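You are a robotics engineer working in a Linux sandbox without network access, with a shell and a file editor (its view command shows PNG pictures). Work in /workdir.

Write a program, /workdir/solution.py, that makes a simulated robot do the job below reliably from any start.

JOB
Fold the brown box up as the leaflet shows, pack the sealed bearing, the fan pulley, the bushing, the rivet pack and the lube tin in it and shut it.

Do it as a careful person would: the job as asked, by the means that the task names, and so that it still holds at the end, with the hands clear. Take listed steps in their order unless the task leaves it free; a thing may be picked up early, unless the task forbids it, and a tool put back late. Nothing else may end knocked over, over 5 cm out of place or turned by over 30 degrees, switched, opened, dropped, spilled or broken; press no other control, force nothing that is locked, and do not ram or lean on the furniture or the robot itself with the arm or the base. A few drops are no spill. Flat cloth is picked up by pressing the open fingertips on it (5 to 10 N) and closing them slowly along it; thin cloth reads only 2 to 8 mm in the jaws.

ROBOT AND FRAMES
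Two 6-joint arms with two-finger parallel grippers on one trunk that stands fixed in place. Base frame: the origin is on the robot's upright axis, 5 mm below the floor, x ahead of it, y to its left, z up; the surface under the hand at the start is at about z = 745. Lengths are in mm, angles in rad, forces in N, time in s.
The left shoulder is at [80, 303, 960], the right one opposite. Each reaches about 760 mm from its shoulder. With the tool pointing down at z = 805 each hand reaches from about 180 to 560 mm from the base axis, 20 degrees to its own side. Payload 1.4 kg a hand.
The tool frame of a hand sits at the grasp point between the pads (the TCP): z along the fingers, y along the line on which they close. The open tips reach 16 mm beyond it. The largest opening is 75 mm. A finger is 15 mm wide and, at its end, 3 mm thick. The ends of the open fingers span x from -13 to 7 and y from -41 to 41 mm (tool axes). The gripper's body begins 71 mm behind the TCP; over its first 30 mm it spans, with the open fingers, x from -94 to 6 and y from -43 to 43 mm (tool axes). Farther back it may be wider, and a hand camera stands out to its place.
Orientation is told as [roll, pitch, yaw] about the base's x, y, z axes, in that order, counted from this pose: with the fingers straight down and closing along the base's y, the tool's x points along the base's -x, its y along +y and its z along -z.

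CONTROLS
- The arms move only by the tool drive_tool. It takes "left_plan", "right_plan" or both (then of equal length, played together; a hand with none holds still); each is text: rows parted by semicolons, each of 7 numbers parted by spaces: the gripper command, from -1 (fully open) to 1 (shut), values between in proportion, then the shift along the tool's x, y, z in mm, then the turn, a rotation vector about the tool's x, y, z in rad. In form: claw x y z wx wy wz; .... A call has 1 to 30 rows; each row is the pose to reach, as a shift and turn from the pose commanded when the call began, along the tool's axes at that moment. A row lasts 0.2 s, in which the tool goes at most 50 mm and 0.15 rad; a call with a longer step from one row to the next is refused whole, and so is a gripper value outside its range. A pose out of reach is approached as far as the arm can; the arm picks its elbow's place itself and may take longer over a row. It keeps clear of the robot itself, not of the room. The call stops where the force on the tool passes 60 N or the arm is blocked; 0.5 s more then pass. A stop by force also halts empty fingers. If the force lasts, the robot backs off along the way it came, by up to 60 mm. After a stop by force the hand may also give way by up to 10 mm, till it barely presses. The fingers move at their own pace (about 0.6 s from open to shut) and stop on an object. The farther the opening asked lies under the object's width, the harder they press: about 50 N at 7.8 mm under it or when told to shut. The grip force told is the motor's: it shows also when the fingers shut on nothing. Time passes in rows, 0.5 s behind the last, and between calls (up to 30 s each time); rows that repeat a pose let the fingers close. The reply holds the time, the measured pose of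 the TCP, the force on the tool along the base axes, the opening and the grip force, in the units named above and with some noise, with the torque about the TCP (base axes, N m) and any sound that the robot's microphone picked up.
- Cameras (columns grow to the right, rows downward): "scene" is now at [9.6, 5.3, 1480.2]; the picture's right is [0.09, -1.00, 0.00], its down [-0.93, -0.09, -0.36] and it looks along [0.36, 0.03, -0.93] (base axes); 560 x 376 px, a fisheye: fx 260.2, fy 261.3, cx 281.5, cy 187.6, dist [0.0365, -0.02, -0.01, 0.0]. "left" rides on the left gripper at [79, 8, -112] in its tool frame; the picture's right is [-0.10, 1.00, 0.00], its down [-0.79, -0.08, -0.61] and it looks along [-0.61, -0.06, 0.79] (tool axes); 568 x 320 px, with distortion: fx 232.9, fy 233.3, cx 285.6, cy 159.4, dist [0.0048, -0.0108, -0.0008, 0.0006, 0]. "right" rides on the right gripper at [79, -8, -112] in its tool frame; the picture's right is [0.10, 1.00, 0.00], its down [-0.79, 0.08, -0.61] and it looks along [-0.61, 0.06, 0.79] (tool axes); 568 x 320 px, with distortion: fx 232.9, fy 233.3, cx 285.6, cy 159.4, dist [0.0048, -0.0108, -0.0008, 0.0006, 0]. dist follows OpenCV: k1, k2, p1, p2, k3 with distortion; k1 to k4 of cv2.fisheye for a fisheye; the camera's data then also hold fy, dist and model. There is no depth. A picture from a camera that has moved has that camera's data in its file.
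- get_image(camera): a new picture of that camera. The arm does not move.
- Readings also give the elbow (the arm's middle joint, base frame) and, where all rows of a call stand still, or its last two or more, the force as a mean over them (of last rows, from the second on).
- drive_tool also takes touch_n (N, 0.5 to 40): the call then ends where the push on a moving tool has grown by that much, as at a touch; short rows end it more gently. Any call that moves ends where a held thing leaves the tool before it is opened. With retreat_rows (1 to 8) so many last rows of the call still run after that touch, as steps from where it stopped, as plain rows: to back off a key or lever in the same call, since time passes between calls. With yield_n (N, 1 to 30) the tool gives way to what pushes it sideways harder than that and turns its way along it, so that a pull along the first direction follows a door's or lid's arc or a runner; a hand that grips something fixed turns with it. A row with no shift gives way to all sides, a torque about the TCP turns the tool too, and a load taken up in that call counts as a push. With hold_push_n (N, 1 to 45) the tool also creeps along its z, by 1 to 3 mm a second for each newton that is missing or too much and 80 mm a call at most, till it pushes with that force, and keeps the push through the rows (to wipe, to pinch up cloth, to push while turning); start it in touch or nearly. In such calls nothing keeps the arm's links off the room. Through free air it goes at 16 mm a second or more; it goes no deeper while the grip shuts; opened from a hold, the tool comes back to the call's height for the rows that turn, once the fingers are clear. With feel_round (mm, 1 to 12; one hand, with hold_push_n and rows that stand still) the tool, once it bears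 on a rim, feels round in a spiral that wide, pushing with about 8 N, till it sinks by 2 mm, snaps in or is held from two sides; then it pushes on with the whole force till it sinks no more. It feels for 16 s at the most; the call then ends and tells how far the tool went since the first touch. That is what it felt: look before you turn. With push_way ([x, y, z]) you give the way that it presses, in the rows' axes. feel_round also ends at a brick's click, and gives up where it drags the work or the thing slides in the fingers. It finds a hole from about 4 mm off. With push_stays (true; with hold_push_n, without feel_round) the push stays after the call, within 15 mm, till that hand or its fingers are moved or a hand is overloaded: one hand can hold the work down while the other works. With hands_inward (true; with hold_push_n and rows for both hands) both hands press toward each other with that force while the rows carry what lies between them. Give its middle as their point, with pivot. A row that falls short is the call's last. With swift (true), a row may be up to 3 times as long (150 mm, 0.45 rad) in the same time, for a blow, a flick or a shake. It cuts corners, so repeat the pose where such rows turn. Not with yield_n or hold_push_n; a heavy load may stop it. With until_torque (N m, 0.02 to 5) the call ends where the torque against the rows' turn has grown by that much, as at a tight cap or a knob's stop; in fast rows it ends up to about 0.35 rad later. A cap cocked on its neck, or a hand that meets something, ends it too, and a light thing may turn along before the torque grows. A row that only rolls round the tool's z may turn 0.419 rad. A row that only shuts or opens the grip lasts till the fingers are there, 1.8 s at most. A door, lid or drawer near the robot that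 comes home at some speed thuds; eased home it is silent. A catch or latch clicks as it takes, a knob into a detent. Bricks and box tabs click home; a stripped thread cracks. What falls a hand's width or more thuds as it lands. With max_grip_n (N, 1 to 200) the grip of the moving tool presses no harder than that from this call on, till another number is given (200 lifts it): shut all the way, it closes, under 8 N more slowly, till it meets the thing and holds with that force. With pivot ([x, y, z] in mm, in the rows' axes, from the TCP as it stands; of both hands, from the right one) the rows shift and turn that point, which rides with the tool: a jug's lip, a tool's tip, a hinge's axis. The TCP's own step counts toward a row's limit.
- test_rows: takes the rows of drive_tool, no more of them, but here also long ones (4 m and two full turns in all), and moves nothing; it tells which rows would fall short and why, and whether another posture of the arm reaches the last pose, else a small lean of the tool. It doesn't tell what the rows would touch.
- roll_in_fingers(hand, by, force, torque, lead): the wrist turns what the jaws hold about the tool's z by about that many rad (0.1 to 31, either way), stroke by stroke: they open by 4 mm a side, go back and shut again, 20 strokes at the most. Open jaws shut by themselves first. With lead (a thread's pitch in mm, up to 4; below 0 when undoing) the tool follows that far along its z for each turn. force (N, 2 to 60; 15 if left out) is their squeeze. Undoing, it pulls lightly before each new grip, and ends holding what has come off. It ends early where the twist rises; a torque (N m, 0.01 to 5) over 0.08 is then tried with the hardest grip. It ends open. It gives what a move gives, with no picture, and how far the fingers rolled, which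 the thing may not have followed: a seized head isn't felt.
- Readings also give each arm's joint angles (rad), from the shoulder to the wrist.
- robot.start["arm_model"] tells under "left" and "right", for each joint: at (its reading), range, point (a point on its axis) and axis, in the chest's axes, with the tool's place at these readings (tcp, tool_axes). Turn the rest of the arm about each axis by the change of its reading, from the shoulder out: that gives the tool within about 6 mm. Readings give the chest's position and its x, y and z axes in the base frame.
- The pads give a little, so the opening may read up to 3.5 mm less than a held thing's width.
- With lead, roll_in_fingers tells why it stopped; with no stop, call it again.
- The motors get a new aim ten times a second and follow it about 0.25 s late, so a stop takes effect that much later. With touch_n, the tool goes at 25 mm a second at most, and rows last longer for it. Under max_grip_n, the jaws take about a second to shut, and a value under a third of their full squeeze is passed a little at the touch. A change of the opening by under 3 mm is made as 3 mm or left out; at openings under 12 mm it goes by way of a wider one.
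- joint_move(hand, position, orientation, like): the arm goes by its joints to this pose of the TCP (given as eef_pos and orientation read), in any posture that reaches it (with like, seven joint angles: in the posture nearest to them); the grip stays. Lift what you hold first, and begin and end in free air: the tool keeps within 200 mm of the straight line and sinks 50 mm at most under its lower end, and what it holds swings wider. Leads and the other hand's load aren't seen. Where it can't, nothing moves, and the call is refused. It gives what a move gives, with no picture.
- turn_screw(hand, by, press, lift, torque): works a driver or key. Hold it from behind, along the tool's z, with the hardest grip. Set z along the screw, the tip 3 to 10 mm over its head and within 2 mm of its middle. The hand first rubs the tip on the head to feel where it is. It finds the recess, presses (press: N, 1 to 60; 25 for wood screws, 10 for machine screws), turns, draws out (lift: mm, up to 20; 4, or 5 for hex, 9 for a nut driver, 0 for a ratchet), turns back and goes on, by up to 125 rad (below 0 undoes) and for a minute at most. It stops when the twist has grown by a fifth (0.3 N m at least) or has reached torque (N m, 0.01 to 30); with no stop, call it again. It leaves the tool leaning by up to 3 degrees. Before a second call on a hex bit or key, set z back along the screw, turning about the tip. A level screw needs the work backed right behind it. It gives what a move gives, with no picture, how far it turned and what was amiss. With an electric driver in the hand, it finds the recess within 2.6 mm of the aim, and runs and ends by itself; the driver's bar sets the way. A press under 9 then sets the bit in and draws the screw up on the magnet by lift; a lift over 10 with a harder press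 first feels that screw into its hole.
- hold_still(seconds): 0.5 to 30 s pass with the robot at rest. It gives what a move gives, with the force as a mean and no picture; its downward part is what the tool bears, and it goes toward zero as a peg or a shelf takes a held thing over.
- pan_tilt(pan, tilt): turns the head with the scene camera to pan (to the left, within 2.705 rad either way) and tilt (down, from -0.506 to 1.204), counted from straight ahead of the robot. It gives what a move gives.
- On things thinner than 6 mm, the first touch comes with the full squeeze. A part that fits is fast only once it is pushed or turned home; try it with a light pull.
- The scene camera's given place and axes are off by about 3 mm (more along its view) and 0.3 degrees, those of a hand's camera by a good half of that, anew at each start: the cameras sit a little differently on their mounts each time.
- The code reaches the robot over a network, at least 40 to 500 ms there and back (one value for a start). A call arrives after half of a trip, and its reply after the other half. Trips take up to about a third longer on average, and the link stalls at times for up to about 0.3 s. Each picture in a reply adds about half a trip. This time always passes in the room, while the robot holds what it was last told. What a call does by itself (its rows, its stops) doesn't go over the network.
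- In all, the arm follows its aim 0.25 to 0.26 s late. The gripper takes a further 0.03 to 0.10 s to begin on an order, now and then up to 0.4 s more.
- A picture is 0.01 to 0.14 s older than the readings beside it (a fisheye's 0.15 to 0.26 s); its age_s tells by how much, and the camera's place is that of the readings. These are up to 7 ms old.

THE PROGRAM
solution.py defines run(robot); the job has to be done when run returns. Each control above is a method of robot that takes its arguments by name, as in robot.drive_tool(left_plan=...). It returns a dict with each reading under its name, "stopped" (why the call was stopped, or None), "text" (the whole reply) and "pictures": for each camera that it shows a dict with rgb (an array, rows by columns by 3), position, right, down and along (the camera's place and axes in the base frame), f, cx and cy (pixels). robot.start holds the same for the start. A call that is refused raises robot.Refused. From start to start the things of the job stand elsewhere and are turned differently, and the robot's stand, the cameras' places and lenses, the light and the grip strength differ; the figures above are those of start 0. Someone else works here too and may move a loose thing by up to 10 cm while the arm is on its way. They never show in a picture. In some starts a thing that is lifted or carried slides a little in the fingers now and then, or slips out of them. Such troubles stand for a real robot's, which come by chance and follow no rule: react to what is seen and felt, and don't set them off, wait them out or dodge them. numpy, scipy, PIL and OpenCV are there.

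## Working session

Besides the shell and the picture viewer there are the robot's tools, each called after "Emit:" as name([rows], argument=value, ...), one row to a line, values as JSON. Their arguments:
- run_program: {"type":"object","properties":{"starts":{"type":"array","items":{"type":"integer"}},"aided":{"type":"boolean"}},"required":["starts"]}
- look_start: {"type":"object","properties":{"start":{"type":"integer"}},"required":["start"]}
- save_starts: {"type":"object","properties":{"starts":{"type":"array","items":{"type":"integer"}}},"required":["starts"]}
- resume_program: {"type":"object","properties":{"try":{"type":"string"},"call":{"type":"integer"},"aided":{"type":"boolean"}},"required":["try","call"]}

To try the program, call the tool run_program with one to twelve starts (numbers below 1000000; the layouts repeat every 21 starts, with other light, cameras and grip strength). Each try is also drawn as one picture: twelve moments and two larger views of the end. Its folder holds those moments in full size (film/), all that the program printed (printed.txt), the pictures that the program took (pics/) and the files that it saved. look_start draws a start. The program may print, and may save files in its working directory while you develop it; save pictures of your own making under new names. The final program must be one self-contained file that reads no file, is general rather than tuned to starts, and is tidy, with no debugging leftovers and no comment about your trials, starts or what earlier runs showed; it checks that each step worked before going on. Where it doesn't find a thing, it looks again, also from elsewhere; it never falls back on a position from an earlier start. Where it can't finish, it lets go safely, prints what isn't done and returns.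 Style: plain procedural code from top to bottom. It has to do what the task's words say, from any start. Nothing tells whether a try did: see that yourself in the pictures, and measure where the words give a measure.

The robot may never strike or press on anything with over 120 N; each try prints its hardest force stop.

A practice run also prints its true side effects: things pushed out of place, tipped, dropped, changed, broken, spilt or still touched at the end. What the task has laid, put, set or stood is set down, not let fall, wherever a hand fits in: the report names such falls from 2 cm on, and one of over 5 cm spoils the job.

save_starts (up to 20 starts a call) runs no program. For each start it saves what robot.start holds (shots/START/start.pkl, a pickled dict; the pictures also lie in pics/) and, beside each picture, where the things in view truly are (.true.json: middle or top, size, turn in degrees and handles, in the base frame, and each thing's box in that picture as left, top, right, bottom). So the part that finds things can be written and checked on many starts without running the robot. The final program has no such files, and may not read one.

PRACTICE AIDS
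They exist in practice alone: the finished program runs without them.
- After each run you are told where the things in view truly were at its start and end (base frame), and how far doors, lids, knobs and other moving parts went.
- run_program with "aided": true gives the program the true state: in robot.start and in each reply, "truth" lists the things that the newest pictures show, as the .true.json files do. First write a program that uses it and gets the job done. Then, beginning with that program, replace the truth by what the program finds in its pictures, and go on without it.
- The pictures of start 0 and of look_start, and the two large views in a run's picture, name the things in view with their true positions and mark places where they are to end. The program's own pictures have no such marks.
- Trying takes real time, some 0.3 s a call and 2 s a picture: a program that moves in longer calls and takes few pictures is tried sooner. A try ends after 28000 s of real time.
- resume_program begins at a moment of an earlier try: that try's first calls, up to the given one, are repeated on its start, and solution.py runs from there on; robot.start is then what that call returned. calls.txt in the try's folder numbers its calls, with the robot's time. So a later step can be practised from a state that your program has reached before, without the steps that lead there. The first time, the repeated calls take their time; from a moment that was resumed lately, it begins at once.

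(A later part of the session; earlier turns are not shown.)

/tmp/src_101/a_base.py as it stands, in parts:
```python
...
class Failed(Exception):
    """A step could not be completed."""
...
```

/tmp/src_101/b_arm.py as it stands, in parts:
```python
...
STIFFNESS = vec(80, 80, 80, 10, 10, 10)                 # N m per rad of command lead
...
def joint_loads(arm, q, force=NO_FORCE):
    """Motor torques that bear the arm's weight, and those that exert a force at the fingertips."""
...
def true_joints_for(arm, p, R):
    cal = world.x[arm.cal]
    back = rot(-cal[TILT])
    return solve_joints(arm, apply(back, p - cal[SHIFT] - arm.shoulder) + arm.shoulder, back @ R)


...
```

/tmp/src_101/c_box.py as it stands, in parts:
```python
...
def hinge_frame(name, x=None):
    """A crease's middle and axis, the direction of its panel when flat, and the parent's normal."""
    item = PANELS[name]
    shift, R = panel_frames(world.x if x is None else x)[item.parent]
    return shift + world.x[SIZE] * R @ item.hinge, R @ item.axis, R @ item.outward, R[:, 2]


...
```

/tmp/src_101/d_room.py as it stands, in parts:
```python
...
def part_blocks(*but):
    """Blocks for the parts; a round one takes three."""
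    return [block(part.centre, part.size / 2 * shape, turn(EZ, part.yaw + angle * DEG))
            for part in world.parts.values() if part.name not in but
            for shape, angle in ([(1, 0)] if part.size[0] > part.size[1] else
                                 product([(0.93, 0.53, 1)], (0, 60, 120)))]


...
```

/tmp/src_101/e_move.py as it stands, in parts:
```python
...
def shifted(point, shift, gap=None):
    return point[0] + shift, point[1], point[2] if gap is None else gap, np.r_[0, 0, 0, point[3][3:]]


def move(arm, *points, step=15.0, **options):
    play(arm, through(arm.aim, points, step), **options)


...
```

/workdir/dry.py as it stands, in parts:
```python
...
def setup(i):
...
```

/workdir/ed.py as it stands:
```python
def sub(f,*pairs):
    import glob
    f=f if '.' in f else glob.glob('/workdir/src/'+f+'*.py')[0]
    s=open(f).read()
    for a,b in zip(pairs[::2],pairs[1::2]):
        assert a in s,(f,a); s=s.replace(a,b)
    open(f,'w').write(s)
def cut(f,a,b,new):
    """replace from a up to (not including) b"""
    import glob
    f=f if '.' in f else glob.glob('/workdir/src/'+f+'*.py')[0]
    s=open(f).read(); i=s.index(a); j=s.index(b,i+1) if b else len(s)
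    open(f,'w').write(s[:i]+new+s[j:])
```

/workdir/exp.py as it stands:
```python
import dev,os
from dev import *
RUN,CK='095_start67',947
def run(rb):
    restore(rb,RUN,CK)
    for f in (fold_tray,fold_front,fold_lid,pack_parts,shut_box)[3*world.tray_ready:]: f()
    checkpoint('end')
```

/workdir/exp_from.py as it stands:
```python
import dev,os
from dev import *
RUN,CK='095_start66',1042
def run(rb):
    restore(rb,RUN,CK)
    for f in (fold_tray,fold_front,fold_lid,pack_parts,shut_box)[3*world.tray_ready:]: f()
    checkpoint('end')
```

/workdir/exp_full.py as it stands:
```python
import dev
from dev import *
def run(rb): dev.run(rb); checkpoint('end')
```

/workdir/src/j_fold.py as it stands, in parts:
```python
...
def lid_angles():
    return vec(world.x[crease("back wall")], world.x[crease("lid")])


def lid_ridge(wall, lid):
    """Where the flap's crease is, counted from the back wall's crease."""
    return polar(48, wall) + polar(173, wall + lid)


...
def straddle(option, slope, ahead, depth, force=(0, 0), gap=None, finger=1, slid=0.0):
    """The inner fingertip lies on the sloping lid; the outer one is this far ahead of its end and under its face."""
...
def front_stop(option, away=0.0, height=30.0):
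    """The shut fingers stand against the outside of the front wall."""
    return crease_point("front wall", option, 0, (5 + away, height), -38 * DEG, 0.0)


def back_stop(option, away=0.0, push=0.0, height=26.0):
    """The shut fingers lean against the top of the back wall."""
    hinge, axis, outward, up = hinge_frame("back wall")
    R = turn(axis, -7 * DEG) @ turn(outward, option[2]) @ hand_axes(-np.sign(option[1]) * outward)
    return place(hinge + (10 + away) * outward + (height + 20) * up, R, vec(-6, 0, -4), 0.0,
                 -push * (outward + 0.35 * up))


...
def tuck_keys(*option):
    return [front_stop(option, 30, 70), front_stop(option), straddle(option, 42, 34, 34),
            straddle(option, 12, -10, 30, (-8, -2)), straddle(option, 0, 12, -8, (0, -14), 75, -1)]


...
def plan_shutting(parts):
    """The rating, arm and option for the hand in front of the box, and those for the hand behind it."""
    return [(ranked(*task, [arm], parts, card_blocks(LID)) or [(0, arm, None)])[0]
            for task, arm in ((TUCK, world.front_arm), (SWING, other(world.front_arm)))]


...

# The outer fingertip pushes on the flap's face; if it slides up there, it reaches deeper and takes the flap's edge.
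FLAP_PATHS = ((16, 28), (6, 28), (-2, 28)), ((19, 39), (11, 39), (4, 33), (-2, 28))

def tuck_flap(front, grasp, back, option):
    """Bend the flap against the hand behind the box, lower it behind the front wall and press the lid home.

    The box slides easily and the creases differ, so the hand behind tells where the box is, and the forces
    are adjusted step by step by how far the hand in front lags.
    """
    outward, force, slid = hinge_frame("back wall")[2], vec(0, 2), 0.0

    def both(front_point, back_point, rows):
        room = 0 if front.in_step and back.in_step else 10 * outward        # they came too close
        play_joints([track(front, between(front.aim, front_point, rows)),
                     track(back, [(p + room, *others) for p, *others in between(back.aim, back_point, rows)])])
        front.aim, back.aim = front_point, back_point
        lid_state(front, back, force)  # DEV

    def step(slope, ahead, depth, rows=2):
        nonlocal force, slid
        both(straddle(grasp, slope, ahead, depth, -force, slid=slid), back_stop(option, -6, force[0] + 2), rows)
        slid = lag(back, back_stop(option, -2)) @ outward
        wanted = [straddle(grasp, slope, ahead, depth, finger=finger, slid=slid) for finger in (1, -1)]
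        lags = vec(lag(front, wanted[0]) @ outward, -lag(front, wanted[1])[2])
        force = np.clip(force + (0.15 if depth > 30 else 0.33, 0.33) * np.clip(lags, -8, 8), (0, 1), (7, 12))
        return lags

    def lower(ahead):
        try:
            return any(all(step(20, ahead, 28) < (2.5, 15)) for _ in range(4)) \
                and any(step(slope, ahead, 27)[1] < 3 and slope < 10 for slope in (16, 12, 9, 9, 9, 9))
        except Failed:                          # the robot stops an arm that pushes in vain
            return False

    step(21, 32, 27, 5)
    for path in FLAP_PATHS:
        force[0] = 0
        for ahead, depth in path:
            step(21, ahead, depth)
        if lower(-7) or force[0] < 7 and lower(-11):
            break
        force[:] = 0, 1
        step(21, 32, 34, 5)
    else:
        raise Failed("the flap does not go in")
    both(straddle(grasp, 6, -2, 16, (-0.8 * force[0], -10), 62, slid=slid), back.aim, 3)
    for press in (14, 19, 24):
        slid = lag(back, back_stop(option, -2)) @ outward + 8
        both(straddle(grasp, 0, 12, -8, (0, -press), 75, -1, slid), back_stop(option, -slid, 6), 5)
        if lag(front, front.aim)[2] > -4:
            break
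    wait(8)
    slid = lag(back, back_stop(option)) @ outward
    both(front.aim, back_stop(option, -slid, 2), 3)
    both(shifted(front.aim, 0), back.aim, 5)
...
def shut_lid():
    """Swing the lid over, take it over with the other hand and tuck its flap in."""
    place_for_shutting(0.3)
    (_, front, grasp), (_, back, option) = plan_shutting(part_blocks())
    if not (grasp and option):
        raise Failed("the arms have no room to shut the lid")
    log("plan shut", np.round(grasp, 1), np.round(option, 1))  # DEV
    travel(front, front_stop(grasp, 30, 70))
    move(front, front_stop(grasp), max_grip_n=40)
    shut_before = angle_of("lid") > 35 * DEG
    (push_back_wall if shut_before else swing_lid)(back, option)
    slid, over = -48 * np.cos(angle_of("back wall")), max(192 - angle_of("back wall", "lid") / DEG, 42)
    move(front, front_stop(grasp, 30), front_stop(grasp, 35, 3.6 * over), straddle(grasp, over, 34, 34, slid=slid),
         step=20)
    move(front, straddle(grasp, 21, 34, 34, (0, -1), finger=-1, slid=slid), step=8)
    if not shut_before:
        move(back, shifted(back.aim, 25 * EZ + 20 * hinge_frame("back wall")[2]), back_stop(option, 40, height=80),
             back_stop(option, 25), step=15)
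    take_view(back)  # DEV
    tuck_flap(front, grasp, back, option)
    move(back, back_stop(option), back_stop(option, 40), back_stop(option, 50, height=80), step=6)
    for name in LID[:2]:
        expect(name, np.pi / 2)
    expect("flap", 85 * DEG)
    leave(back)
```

```bash
cd /workdir && cat > /tmp/e.py <<'E'
from ed import *
s=open('src/j_fold.py').read()
a=s.index("    step(21, 32, 27, 5)"); b=s.index("    for press in (14, 19, 24)")
s=s[:a]+'''    for again in (False, True, True):
        if again:                               # the fingertip slid up the flap, which has to be steeper for these pads
            step(20, 34, 30, 4)
            for ahead, depth in FLAP_ARC + FLAP_ARC[::-1]:
                step(19, ahead, depth)
        force[:] = 0, 2
        step(21, 32, 27, 5)
        force[0] = 0
        for ahead in (16, 6, -2):
            step(21, ahead, 28)
        if lower(-7) or force[0] < 7 and lower(-11):
            break
        force[:] = 0, 1
    else:
        step(21, 34, 30, 4)
        raise Failed("the flap does not go in")
    both(straddle(grasp, 6, -2, 16, (-0.8 * force[0], -10), 62, slid=slid), back.aim, 3)
    both(straddle(grasp, 0, -2, -9, (0, -12), 62, -1, slid), back.aim, 4)
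'''+s[b:]
a=s.index("# The outer fingertip pushes on the flap's face;"); b=s.index("def tuck_flap")
s=s[:a]+'''FLAP_ARC = (34, 43), (19, 43), (4, 45), (-9, 45), (-18, 44), (-18, 44)      # the pad carries the flap's edge round


'''+s[b:]
a=s.index("    slid, over = -48"); b=s.index("    if not shut_before:")
s=s[:a]+'''    outward, (wall, lid) = hinge_frame("back wall")[2], lid_angles()
    on_lid = straddle(grasp, 21, 34, 34, (0, -1), finger=-1, slid=-48 * np.cos(wall))
    behind, above = np.maximum(lid_ridge(wall, lid) - lid_ridge(np.pi / 2, 69 * DEG), (10, 20))
    move(front, front_stop(grasp, 30), front_stop(grasp, 35, 130 + above),
         shifted(on_lid, behind * outward + (above + 35) * EZ), step=20)
    move(front, on_lid, step=8)
'''+s[b:]
s=s.replace('''        move(back, shifted(back.aim, 25 * EZ + 20 * hinge_frame("back wall")[2]), back_stop(option, 40, height=80),
             back_stop(option, 25), step=15)''','''        move(back, shifted(back.aim, 25 * EZ + 20 * outward), back_stop(option, 40, height=80), back_stop(option, 25),
             step=15)''')
s=s.replace('''front_stop(option), straddle(option, 42, 34, 34),''','''front_stop(option), shifted(straddle(option, 21, 24, 34), 55 * EZ),''')
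open('src/j_fold.py','w').write(s)
E
./py /tmp/e.py; sed -n '/^def tuck_keys/,/^SWING/p' src/j_fold.py
```

```text
def tuck_keys(*option):
    return [front_stop(option, 30, 70), front_stop(option), shifted(straddle(option, 21, 24, 34), 55 * EZ),
            straddle(option, 12, -10, 30, (-8, -2)), straddle(option, 0, 12, -8, (0, -14), 75, -1)]


SWING = [option for option in LID_OPTIONS if abs(option[1]) > 1], swing_keys, lid_cost
```

Emit:
resume_program(try="095_start67", call=947, aided=true)

```text
start 67: the program ran to its end; ended at 2363 s after 66 calls; force stops 0; side effects: none; picture: runs/107_start67/film.png
truly, at the start (base frame, mm): brown box middle [460.0, -89.0, 745.0], turned 140.0 degrees; sealed bearing middle [485.0, -551.0, 752.0], turned -164.0 degrees; brown box inside top [459.0, -90.0, 746.0], turned 140.0 degrees; fan pulley middle [478.0, -659.0, 755.0], turned 87.0 degrees; bushing middle [379.0, -568.0, 752.0], turned 168.0 degrees; rivet pack middle [430.0, 173.0, 754.0], turned -62.0 degrees; lube tin middle [714.0, 34.0, 753.0], turned 6.0 degrees; brown box right front ear middle [439.0, 82.0, 745.0], turned to -0.0 degrees (shut 90.0, open 0.0); brown box lid flap middle [248.0, -344.0, 745.0], turned to 0.0 degrees (shut 90.0, open 0.0); brown box right side middle [364.0, -9.0, 745.0], turned to 0.0 degrees (shut 90.0, open 0.0); brown box left lid wing middle [402.0, -339.0, 745.0], turned to 0.0 degrees (shut 90.0, open 0.0)
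truly, at the end (base frame, mm): brown box middle [422.0, -1.0, 745.0], turned -161.0 degrees; fan pulley middle [364.0, 4.0, 758.0], turned -159.0 degrees; brown box wall top middle [392.0, 82.0, 793.0], turned to 79.2 degrees (shut 90.0, open 0.0); brown box front wall middle [391.0, 85.0, 769.0], turned to 89.5 degrees (shut 90.0, open 0.0); brown box right back ear middle [381.0, -110.0, 769.0], turned to 89.4 degrees (shut 90.0, open 0.0); brown box lid flap middle [395.0, 74.0, 781.0], turned to 89.0 degrees (shut 90.0, open 0.0); brown box inner wall middle [393.0, 79.0, 770.0], turned to 99.8 degrees (shut 90.0, open 0.0); brown box right lid wing middle [332.0, -37.0, 778.0], turned to 91.6 degrees (shut 90.0, open 0.0); brown box right side middle [326.0, -35.0, 769.0], turned to 89.5 degrees (shut 90.0, open 0.0); brown box back wall middle [453.0, -89.0, 769.0], turned to 87.4 degrees (shut 90.0, open 0.0); brown box lid middle [424.0, -8.0, 797.0], turned to 90.1 degrees (shut 90.0, open 0.0)
truly, parts that move: brown box right front ear turns from 90 (shut) to 0 (open) degrees: -0 at the start, -0 to -0 on the way, -0 at the end; brown box lid flap turns from 90 (shut) to 0 (open) degrees: 0 at the start, 0 to 135.2 on the way, 89 at the end; brown box right side turns from 90 (shut) to 0 (open) degrees: 0 at the start, 0 to 89.5 on the way, 89.5 at the end; brown box left lid wing turns from 90 (shut) to 0 (open) degrees: 0 at the start, 0 to 91.5 on the way, 91.1 at the end; brown box right lid wing turns from 90 (shut) to 0 (open) degrees: 91.9 at the start, 91.6 to 91.9 on the way, 91.6 at the end; brown box wall top turns from 90 (shut) to 0 (open) degrees: 79.3 at the start, 79.2 to 79.3 on the way, 79.2 at the end; brown box right back ear turns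 from 90 (shut) to 0 (open) degrees: 89 at the start, 89 to 92.9 on the way, 89.4 at the end; brown box front wall turns from 90 (shut) to 0 (open) degrees: 89.5 at the start, 89.5 to 89.5 on the way, 89.5 at the end
```

```bash
cd /workdir; cat runs/107_start67/log.txt | sed 's/| b [^|]*|/|/' | cut -c1-110 | sed -n 5,50p
```

```text
 [0. 2.] f -107,93 -50,100 F 1,-2 | slid 1 B90 Fl54 Lid70
 [0. 1.] f -96,90 -38,97 F -4,1 | slid 1 B90 Fl55 Lid69
 [1.4 1. ] f -87,87 -30,95 F -5,1 | slid 1 B90 Fl69 Lid69
 [3.1 1. ] f -81,85 -24,92 F -7,2 | slid 1 B90 Fl83 Lid69
 [5.5 1. ] f -63,83 -6,95 F -3,3 | slid 1 B90 Fl121 Lid66
 [3.1 2.9] f -43,76 13,93 F 2,2 | slid 4 B91 Fl135 Lid61
 [0.5 5.6] f -47,62 8,83 F 3,4 | slid 8 B91 Fl135 Lid68
 [0. 8.2] f -48,52 6,76 F 6,3 | slid 8 B91 Fl135 Lid72
 [0. 10.9] f -48,52 6,76 F 2,5 | slid 8 B91 Fl135 Lid72
 [0. 12.] f -48,51 6,76 F 4,4 | slid 8 B91 Fl135 Lid72
 [0. 12.] f -48,51 6,76 F 2,4 | slid 8 B91 Fl135 Lid72
 [0. 12.] f -45,76 12,91 F -4,7 | slid 8 B89 Fl134 Lid65
 [0. 12.] f -46,69 11,86 F 1,9 | slid 8 B88 Fl134 Lid69
 [0. 12.] f -48,60 8,81 F 1,9 | slid 8 B89 Fl134 Lid71
 [0. 12.] f -49,53 5,76 F 2,8 | slid 8 B90 Fl134 Lid73
 [0. 12.] f -49,52 5,76 F 2,7 | slid 8 B90 Fl134 Lid73
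 [0. 12.] f -49,52 6,76 F 2,7 | slid 8 B90 Fl134 Lid73
 [0. 12.] f -49,52 5,76 F 2,8 | slid 8 B90 Fl134 Lid73
 [0. 1.] f -101,92 -41,103 F 0,-1 | slid 9 B89 Fl80 Lid69
 [0. 1.7] f -118,69 -46,87 F 2,-0 | slid 9 B90 Fl80 Lid74
 [0.5 1. ] f -99,71 -27,92 F -3,1 | slid 9 B90 Fl80 Lid70
 [0.4 1.2] f -88,64 -17,87 F -3,1 | slid 9 B90 Fl81 Lid71
 [0.6 1. ] f -79,60 -8,83 F -4,2 | slid 9 B89 Fl94 Lid72
 [1.5 1. ] f -66,60 5,82 F -4,1 | slid 9 B90 Fl112 Lid69
 [1.5 1.5] f -65,58 6,81 F -2,3 | slid 9 B90 Fl113 Lid70
 [1.4 1.7] f -64,58 7,80 F -2,3 | slid 9 B90 Fl113 Lid70
 [1.2 1.8] f -65,57 7,80 F 3,-0 | slid 9 B90 Fl113 Lid70
 [1.1 1.7] f -69,60 2,84 F 2,-1 | slid 9 B90 Fl106 Lid69
 [0.3 1.9] f -79,64 -8,88 F 3,0 | slid 9 B90 Fl91 Lid69
 [0. 2.2] f -99,68 -27,88 F 4,-0 | slid 9 B90 Fl80 Lid72
 [0. 1.1] f -112,75 -41,96 F 3,-1 | slid 9 B90 Fl80 Lid71
 [0. 2.] f -102,95 -45,103 F -2,-0 | slid 9 B90 Fl80 Lid69
 [0. 1.5] f -93,90 -36,97 F -3,0 | slid 9 B90 Fl80 Lid69
 [0.9 1. ] f -81,87 -24,95 F -5,0 | slid 9 B90 Fl84 Lid68
 [0.8 1. ] f -79,84 -21,91 F -5,1 | slid 9 B90 Fl88 Lid70
 [2.4 1. ] f -70,80 -12,90 F -2,2 | slid 9 B90 Fl109 Lid71
 [2.5 1.3] f -70,68 -13,80 F 1,0 | slid 9 B90 Fl114 Lid73
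 [1.8 1.1] f -71,57 -15,74 F 2,0 | slid 9 B90 Fl113 Lid76
 [1.2 1.2] f -71,48 -16,68 F 2,0 | slid 9 B90 Fl113 Lid80
 [0.3 1.3] f -74,43 -14,55 F -6,5 | slid 9 B89 Fl104 Lid88
 [0.3 1.3] f -76,52 -16,44 F -2,9 | slid 7 B90 Fl92 Lid92
 [0.3 1.3] f -89,51 -17,44 F 5,10 | slid 7 B91 Fl92 Lid92
 [0.3 1.3] f -89,50 -16,44 F 2,12 | slid 8 B91 Fl92 Lid92
 [0.3 1.3] f -97,54 -25,46 F -1,-2 | slid 8 B91 Fl89 Lid92
 [0.3 1.3] f -95,107 -23,100 F -0,-2 | slid 8 B91 Fl89 Lid92
L1013 0.96 B88 Lid89 Fl69(89)
```

```bash
cd /workdir && grep -n "def joint_loads" -A12 src/b_arm.py; head -3 runs/107_start67/log.txt | cut -c1-100; cat > /tmp/t.py <<'E'
import dev,dry
from dev import *
for ck in ('095_start67:947','101_start94:1086','101_start76:923','101_start81:838'):
    dry.setup(ck)
    (_, front, grasp), (_, back, option) = plan_shutting(part_blocks())
    pt=straddle(grasp,20,-7,28,(-1,0)); q=true_joints_for(front,*pt[:2])
    a=joint_loads(front,q,pt[3])[1]; b=joint_loads(front,q,straddle(grasp,20,-7,28,(0,-1))[3])[1]
    print(ck,grasp,1000*a@(a/STIFFNESS),1000*b@(b/STIFFNESS),1000*a@(b/STIFFNESS))
E
./py /tmp/t.py
```

```text
74:def joint_loads(arm, q, force=NO_FORCE):
75-    """Motor torques that bear the arm's weight, and those that exert a force at the fingertips."""
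76-    p, R, points, axes = chain(arm, q)
77-    centres = (points[..., [1, 1, 2, 5, 5, 5], :] + points[..., [1, 2, 3, 5, 5, 5], :]) / 2
78-    centres[..., 5, :] += R @ vec(12, 0, 45)
79-    outer = np.triu(np.ones((6, 6))) * LINK_MASS
80-    weight = 9.81e-3 * cross(axes, outer @ centres - outer.sum(1)[:, None] * points)[..., 2]
81-    contact = (p + apply(R, force[..., 3:]))[..., None, :]
82-    return weight, 1e-3 * dot(cross(axes, contact - points), force[..., None, :3])
83-
84-
85-def strain(arm, q, push):
86-    """How near a push comes to the command lead at which the robot takes the arm for blocked."""
## 947 shut the lid t0
plan shut [0. 1. 0.2] [20. 1. 0.4]
L952 0.86 Ls89(92) Rs88 Lfe90 Rfe90 Lbe94 Rbe90 F90 T82(79) I98 B40 Lid10(7) Fl55 Lw96(92) Rw88(92) 
095_start67:947 (0, 1, np.float64(0.17453292519943295)) 7.734675025468256 2.5736367473970736 -1.6367004593382044
101_start94:1086 (0, -1, np.float64(0.17453292519943295)) 5.673181185307225 1.9543899691527578 -0.7249400011925736
101_start76:923 (0, -1, np.float64(0.17453292519943295)) 6.766939071831 2.04910373599416 -1.2860941274003623
101_start81:838 (0, -1, np.float64(0.17453292519943295)) 6.890721157632054 2.007588470843124 -1.27878299199133
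```

```bash
cd /workdir && cat > /tmp/e.py <<'E'
from ed import *
sub('j_fold','force + (0.15 if depth > 30 else 0.33, 0.33) * np.clip','force + (0.17, 0.33) * np.clip')
s=open('src/j_fold.py').read()
a=s.index("    def lower(ahead):"); b=s.index("    both(straddle(grasp, 6, -2, 16")
s=s[:a]+'''    def bend_and_lower(last):
        force[:] = 0, 2
        step(21, 32, 27, 5)
        force[0] = 0.7
        for ahead in (16, 7, 0):
            step(21, ahead, 29)
        try:
            return any(step(20, last, 28)[0] < 3 for _ in range(6)) \\
                and any(step(slope, last, 27)[1] < 3 and slope < 10 for slope in (16, 12, 9, 9, 9, 9))
        except Failed:                          # the robot stops an arm that pushes in vain
            return False

    for last in (-7, -9, -12):
        if bend_and_lower(last):
            break
        too_flat, force[:] = force[0] > 5.5 and last > -9, (0, 1)       # the fingertip slid up to the crease
        step(20, 34, 30, 5)
        for ahead, depth in FLAP_ARC + FLAP_ARC[::-1] if too_flat else ():
            step(19, ahead, depth)
    else:
        raise Failed("the flap does not go in")
'''+s[b:]
s=s.replace("FLAP_ARC = (34, 43), (19, 43), (4, 45), (-9, 45), (-18, 44), (-18, 44)      # the pad carries the flap's edge round",
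"# A pad carries the flap's edge along this arc, to crease the flap further.\nFLAP_ARC = (34, 43), (19, 43), (4, 45), (-9, 45), (-18, 44), (-18, 44), (-18, 44)")
open('src/j_fold.py','w').write(s)
E
./py /tmp/e.py; sed -n '/^def tuck_flap/,/^def swing_lid/p' src/j_fold.py | head -50 >/dev/null
```

```text
(no output)
```

Emit:
resume_program(try="095_start67", call=947, aided=true)

```text
start 67: the program ran to its end; ended at 2324 s after 38 calls; force stops 0; side effects: none; picture: runs/108_start67/film.png
truly, at the start (base frame, mm): brown box middle [460.0, -89.0, 745.0], turned 140.0 degrees; sealed bearing middle [485.0, -551.0, 752.0], turned -164.0 degrees; brown box inside top [459.0, -90.0, 746.0], turned 140.0 degrees; fan pulley middle [478.0, -659.0, 755.0], turned 87.0 degrees; bushing middle [379.0, -568.0, 752.0], turned 168.0 degrees; rivet pack middle [430.0, 173.0, 754.0], turned -62.0 degrees; lube tin middle [714.0, 34.0, 753.0], turned 6.0 degrees; brown box right front ear middle [439.0, 82.0, 745.0], turned to -0.0 degrees (shut 90.0, open 0.0); brown box lid flap middle [248.0, -344.0, 745.0], turned to 0.0 degrees (shut 90.0, open 0.0); brown box right side middle [364.0, -9.0, 745.0], turned to 0.0 degrees (shut 90.0, open 0.0); brown box left lid wing middle [402.0, -339.0, 745.0], turned to 0.0 degrees (shut 90.0, open 0.0)
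truly, at the end (base frame, mm): brown box middle [423.0, 0.0, 745.0], turned -161.0 degrees; brown box wall top middle [394.0, 84.0, 794.0], turned to 79.1 degrees (shut 90.0, open 0.0); brown box front wall middle [393.0, 87.0, 769.0], turned to 89.5 degrees (shut 90.0, open 0.0); brown box inner wall middle [395.0, 80.0, 771.0], turned to 99.9 degrees (shut 90.0, open 0.0); brown box right side middle [327.0, -33.0, 769.0], turned to 89.4 degrees (shut 90.0, open 0.0); brown box right lid wing middle [333.0, -35.0, 771.0], turned to 91.9 degrees (shut 90.0, open 0.0); brown box back wall middle [453.0, -87.0, 769.0], turned to 89.3 degrees (shut 90.0, open 0.0); brown box lid middle [425.0, -5.0, 789.0], turned to 92.9 degrees (shut 90.0, open 0.0)
truly, parts that move: brown box right front ear turns from 90 (shut) to 0 (open) degrees: -0 at the start, -0 to -0 on the way, -0 at the end; brown box lid flap turns from 90 (shut) to 0 (open) degrees: 0 at the start, 0 to 114.6 on the way, 87.2 at the end; brown box right side turns from 90 (shut) to 0 (open) degrees: 0 at the start, 0 to 89.4 on the way, 89.4 at the end; brown box left lid wing turns from 90 (shut) to 0 (open) degrees: 0 at the start, 0 to 91.5 on the way, 91.5 at the end; brown box right lid wing turns from 90 (shut) to 0 (open) degrees: 91.9 at the start, 91.9 to 91.9 on the way, 91.9 at the end; brown box wall top turns from 90 (shut) to 0 (open) degrees: 79.3 at the start, 79.1 to 79.3 on the way, 79.1 at the end; brown box right back ear turns from 90 (shut) to 0 (open) degrees: 89 at the start, 89 to 92.5 on the way, 89.5 at the end; brown box front wall turns from 90 (shut) to 0 (open) degrees: 89.5 at the start, 89.5 to 89.5 on the way, 89.5 at the end
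```

```bash
cd /workdir; cat > t22.py <<'E'
import glob,re,sys
for d in sorted(sum([glob.glob(f'runs/{a}*') for a in sys.argv[1:]],[])):
    t=open(d+'/log.txt').read()
    for s in t.split('plan shut')[1:]:
        v=re.findall(r'\[ ?([\d.]+) +([\d.]+) *\] f (-?\d+),(\d+).*Fl(\d+) Lid(\d+)',s)
        print(d[5:],s[:14].strip(),' '.join('%s:%s,%s:%s/%s'%(x[0],*x[2:]) for x in v[1:]))
E
./py t22.py 108
```

```text
108_start67 [0. 1. 0.2] [ 0.7:-95,89:57/69 1.4:-89,85:68/69 2.5:-83,84:79/69 3.7:-72,81:104/69 4.1:-73,69:106/74 4.6:-74,56:108/78 5.:-71,47:115/81 5.:-72,55:113/80 5.:-73,52:89/92 5.:-87,47:89/92 5.:-87,47:89/92 5.:-89,47:88/92 5.:-97,106:87/93
```

```bash
cd /workdir && sed "s/^RUN,CK=.*/RUN,CK='105_start67',980/" exp_from.py > exp.py
```

```text
(no output)
```

Emit:
resume_program(try="105_start67", call=980, aided=true)

```text
start 67: the program ran to its end; ended at 2388 s after 38 calls; force stops 0; side effects: none; picture: runs/109_start67/film.png
truly, at the start (base frame, mm): brown box middle [460.0, -89.0, 745.0], turned 140.0 degrees; sealed bearing middle [485.0, -551.0, 752.0], turned -164.0 degrees; brown box inside top [459.0, -90.0, 746.0], turned 140.0 degrees; fan pulley middle [478.0, -659.0, 755.0], turned 87.0 degrees; bushing middle [379.0, -568.0, 752.0], turned 168.0 degrees; rivet pack middle [430.0, 173.0, 754.0], turned -62.0 degrees; lube tin middle [714.0, 34.0, 753.0], turned 6.0 degrees; brown box right front ear middle [439.0, 82.0, 745.0], turned to -0.0 degrees (shut 90.0, open 0.0); brown box lid flap middle [248.0, -344.0, 745.0], turned to 0.0 degrees (shut 90.0, open 0.0); brown box right side middle [364.0, -9.0, 745.0], turned to 0.0 degrees (shut 90.0, open 0.0); brown box left lid wing middle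 [402.0, -339.0, 745.0], turned to 0.0 degrees (shut 90.0, open 0.0)
truly, at the end (base frame, mm): brown box inside top [417.0, 14.0, 746.0], turned -160.0 degrees; brown box wall top middle [385.0, 98.0, 793.0], turned to 79.3 degrees (shut 90.0, open 0.0); brown box lid middle [418.0, 11.0, 790.0], turned to 92.2 degrees (shut 90.0, open 0.0); brown box inner wall middle [386.0, 95.0, 770.0], turned to 99.7 degrees (shut 90.0, open 0.0); brown box front wall middle [384.0, 101.0, 769.0], turned to 89.5 degrees (shut 90.0, open 0.0); brown box lid flap middle [388.0, 91.0, 767.0], turned to 88.1 degrees (shut 90.0, open 0.0); brown box left lid wing middle [507.0, 47.0, 771.0], turned to 91.4 degrees (shut 90.0, open 0.0); brown box left side middle [511.0, 51.0, 769.0], turned to 91.5 degrees (shut 90.0, open 0.0); brown box right lid wing middle [327.0, -21.0, 771.0], turned to 91.7 degrees (shut 90.0, open 0.0); brown box right side middle [321.0, -20.0, 769.0], turned to 89.4 degrees (shut 90.0, open 0.0); brown box back wall middle [448.0, -70.0, 769.0], turned to 90.0 degrees (shut 90.0, open 0.0)
truly, parts that move: brown box right front ear turns from 90 (shut) to 0 (open) degrees: -0 at the start, -0 to -0 on the way, -0 at the end; brown box lid flap turns from 90 (shut) to 0 (open) degrees: 0 at the start, 0 to 114.2 on the way, 88.1 at the end; brown box right side turns from 90 (shut) to 0 (open) degrees: 0 at the start, 0 to 89.4 on the way, 89.4 at the end; brown box left lid wing turns from 90 (shut) to 0 (open) degrees: 0 at the start, 0 to 91.5 on the way, 91.4 at the end; brown box right lid wing turns from 90 (shut) to 0 (open) degrees: 91.9 at the start, 91.7 to 91.9 on the way, 91.7 at the end; brown box wall top turns from 90 (shut) to 0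 (open) degrees: 79.3 at the start, 79.3 to 79.3 on the way, 79.3 at the end; brown box right back ear turns from 90 (shut) to 0 (open) degrees: 89 at the start, 88.1 to 92.6 on the way, 89.6 at the end; brown box front wall turns from 90 (shut) to 0 (open) degrees: 89.5 at the start, 89.5 to 89.5 on the way, 89.5 at the end
```

```bash
cd /workdir; ./py t22.py 109; grep -v "^ \[" runs/109_start67/log.txt | cut -c1-150 | head -20
```

```text
109_start67 [0. 1. 0.2] [ 0.7:-97,87:57/70 1.1:-92,83:66/71 1.9:-86,79:77/73 2.9:-82,72:90/74 4.3:-81,75:95/73 5.5:-75,77:111/72 5.8:-76,67:114/76 5.9:-77,56:114/80 6.2:-77,47:114/83 6.3:-78,46:105/84 6.3:-81,48:89/92 6.3:-93,53:89/92 6.3:-93,53:89/92 6.3:-106,57:89/92 6.3:-107,105:89/92
## 980 shut the lid t0
plan shut [0. 1. 0.2] [20. 1. 0.4]
L985 0.92 Ls89(92) Rs88 Lfe90 Rfe90 Lbe91 Rbe87 F90 T82(79) I98 B45(51) Lid54(48) Fl128 Lw90 Rw89(92) @421,9,200 err0,5,2,0
L988 0.82 Rs88 B88 Fl128(54) err4,1,2,1
CUT row 4 (row 4: the arm would meet the other arm; short by 11.0 mm and 0.122 rad)
CUT row 1 (row 1: joint 4 at its end (1 is at the shoulder); short by 8.0 mm and 0.035 rad)
L1018 0.94 Lid91 Fl86 @415,16,201 err-1,1,2,1
## 1018 end t2385
```

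```bash
cd /workdir && cat > /tmp/e.py <<'E'
from ed import *
sub('j_fold','straddle(grasp, 0, -2, -9, (0, -12), 62, -1, slid)','straddle(grasp, 0, 1, -6, (0, -11), 62, -1, slid)')
E
./py /tmp/e.py; cp exp_full.py exp.py; cp -r src /tmp/src_110
```

```text
(no output)
```

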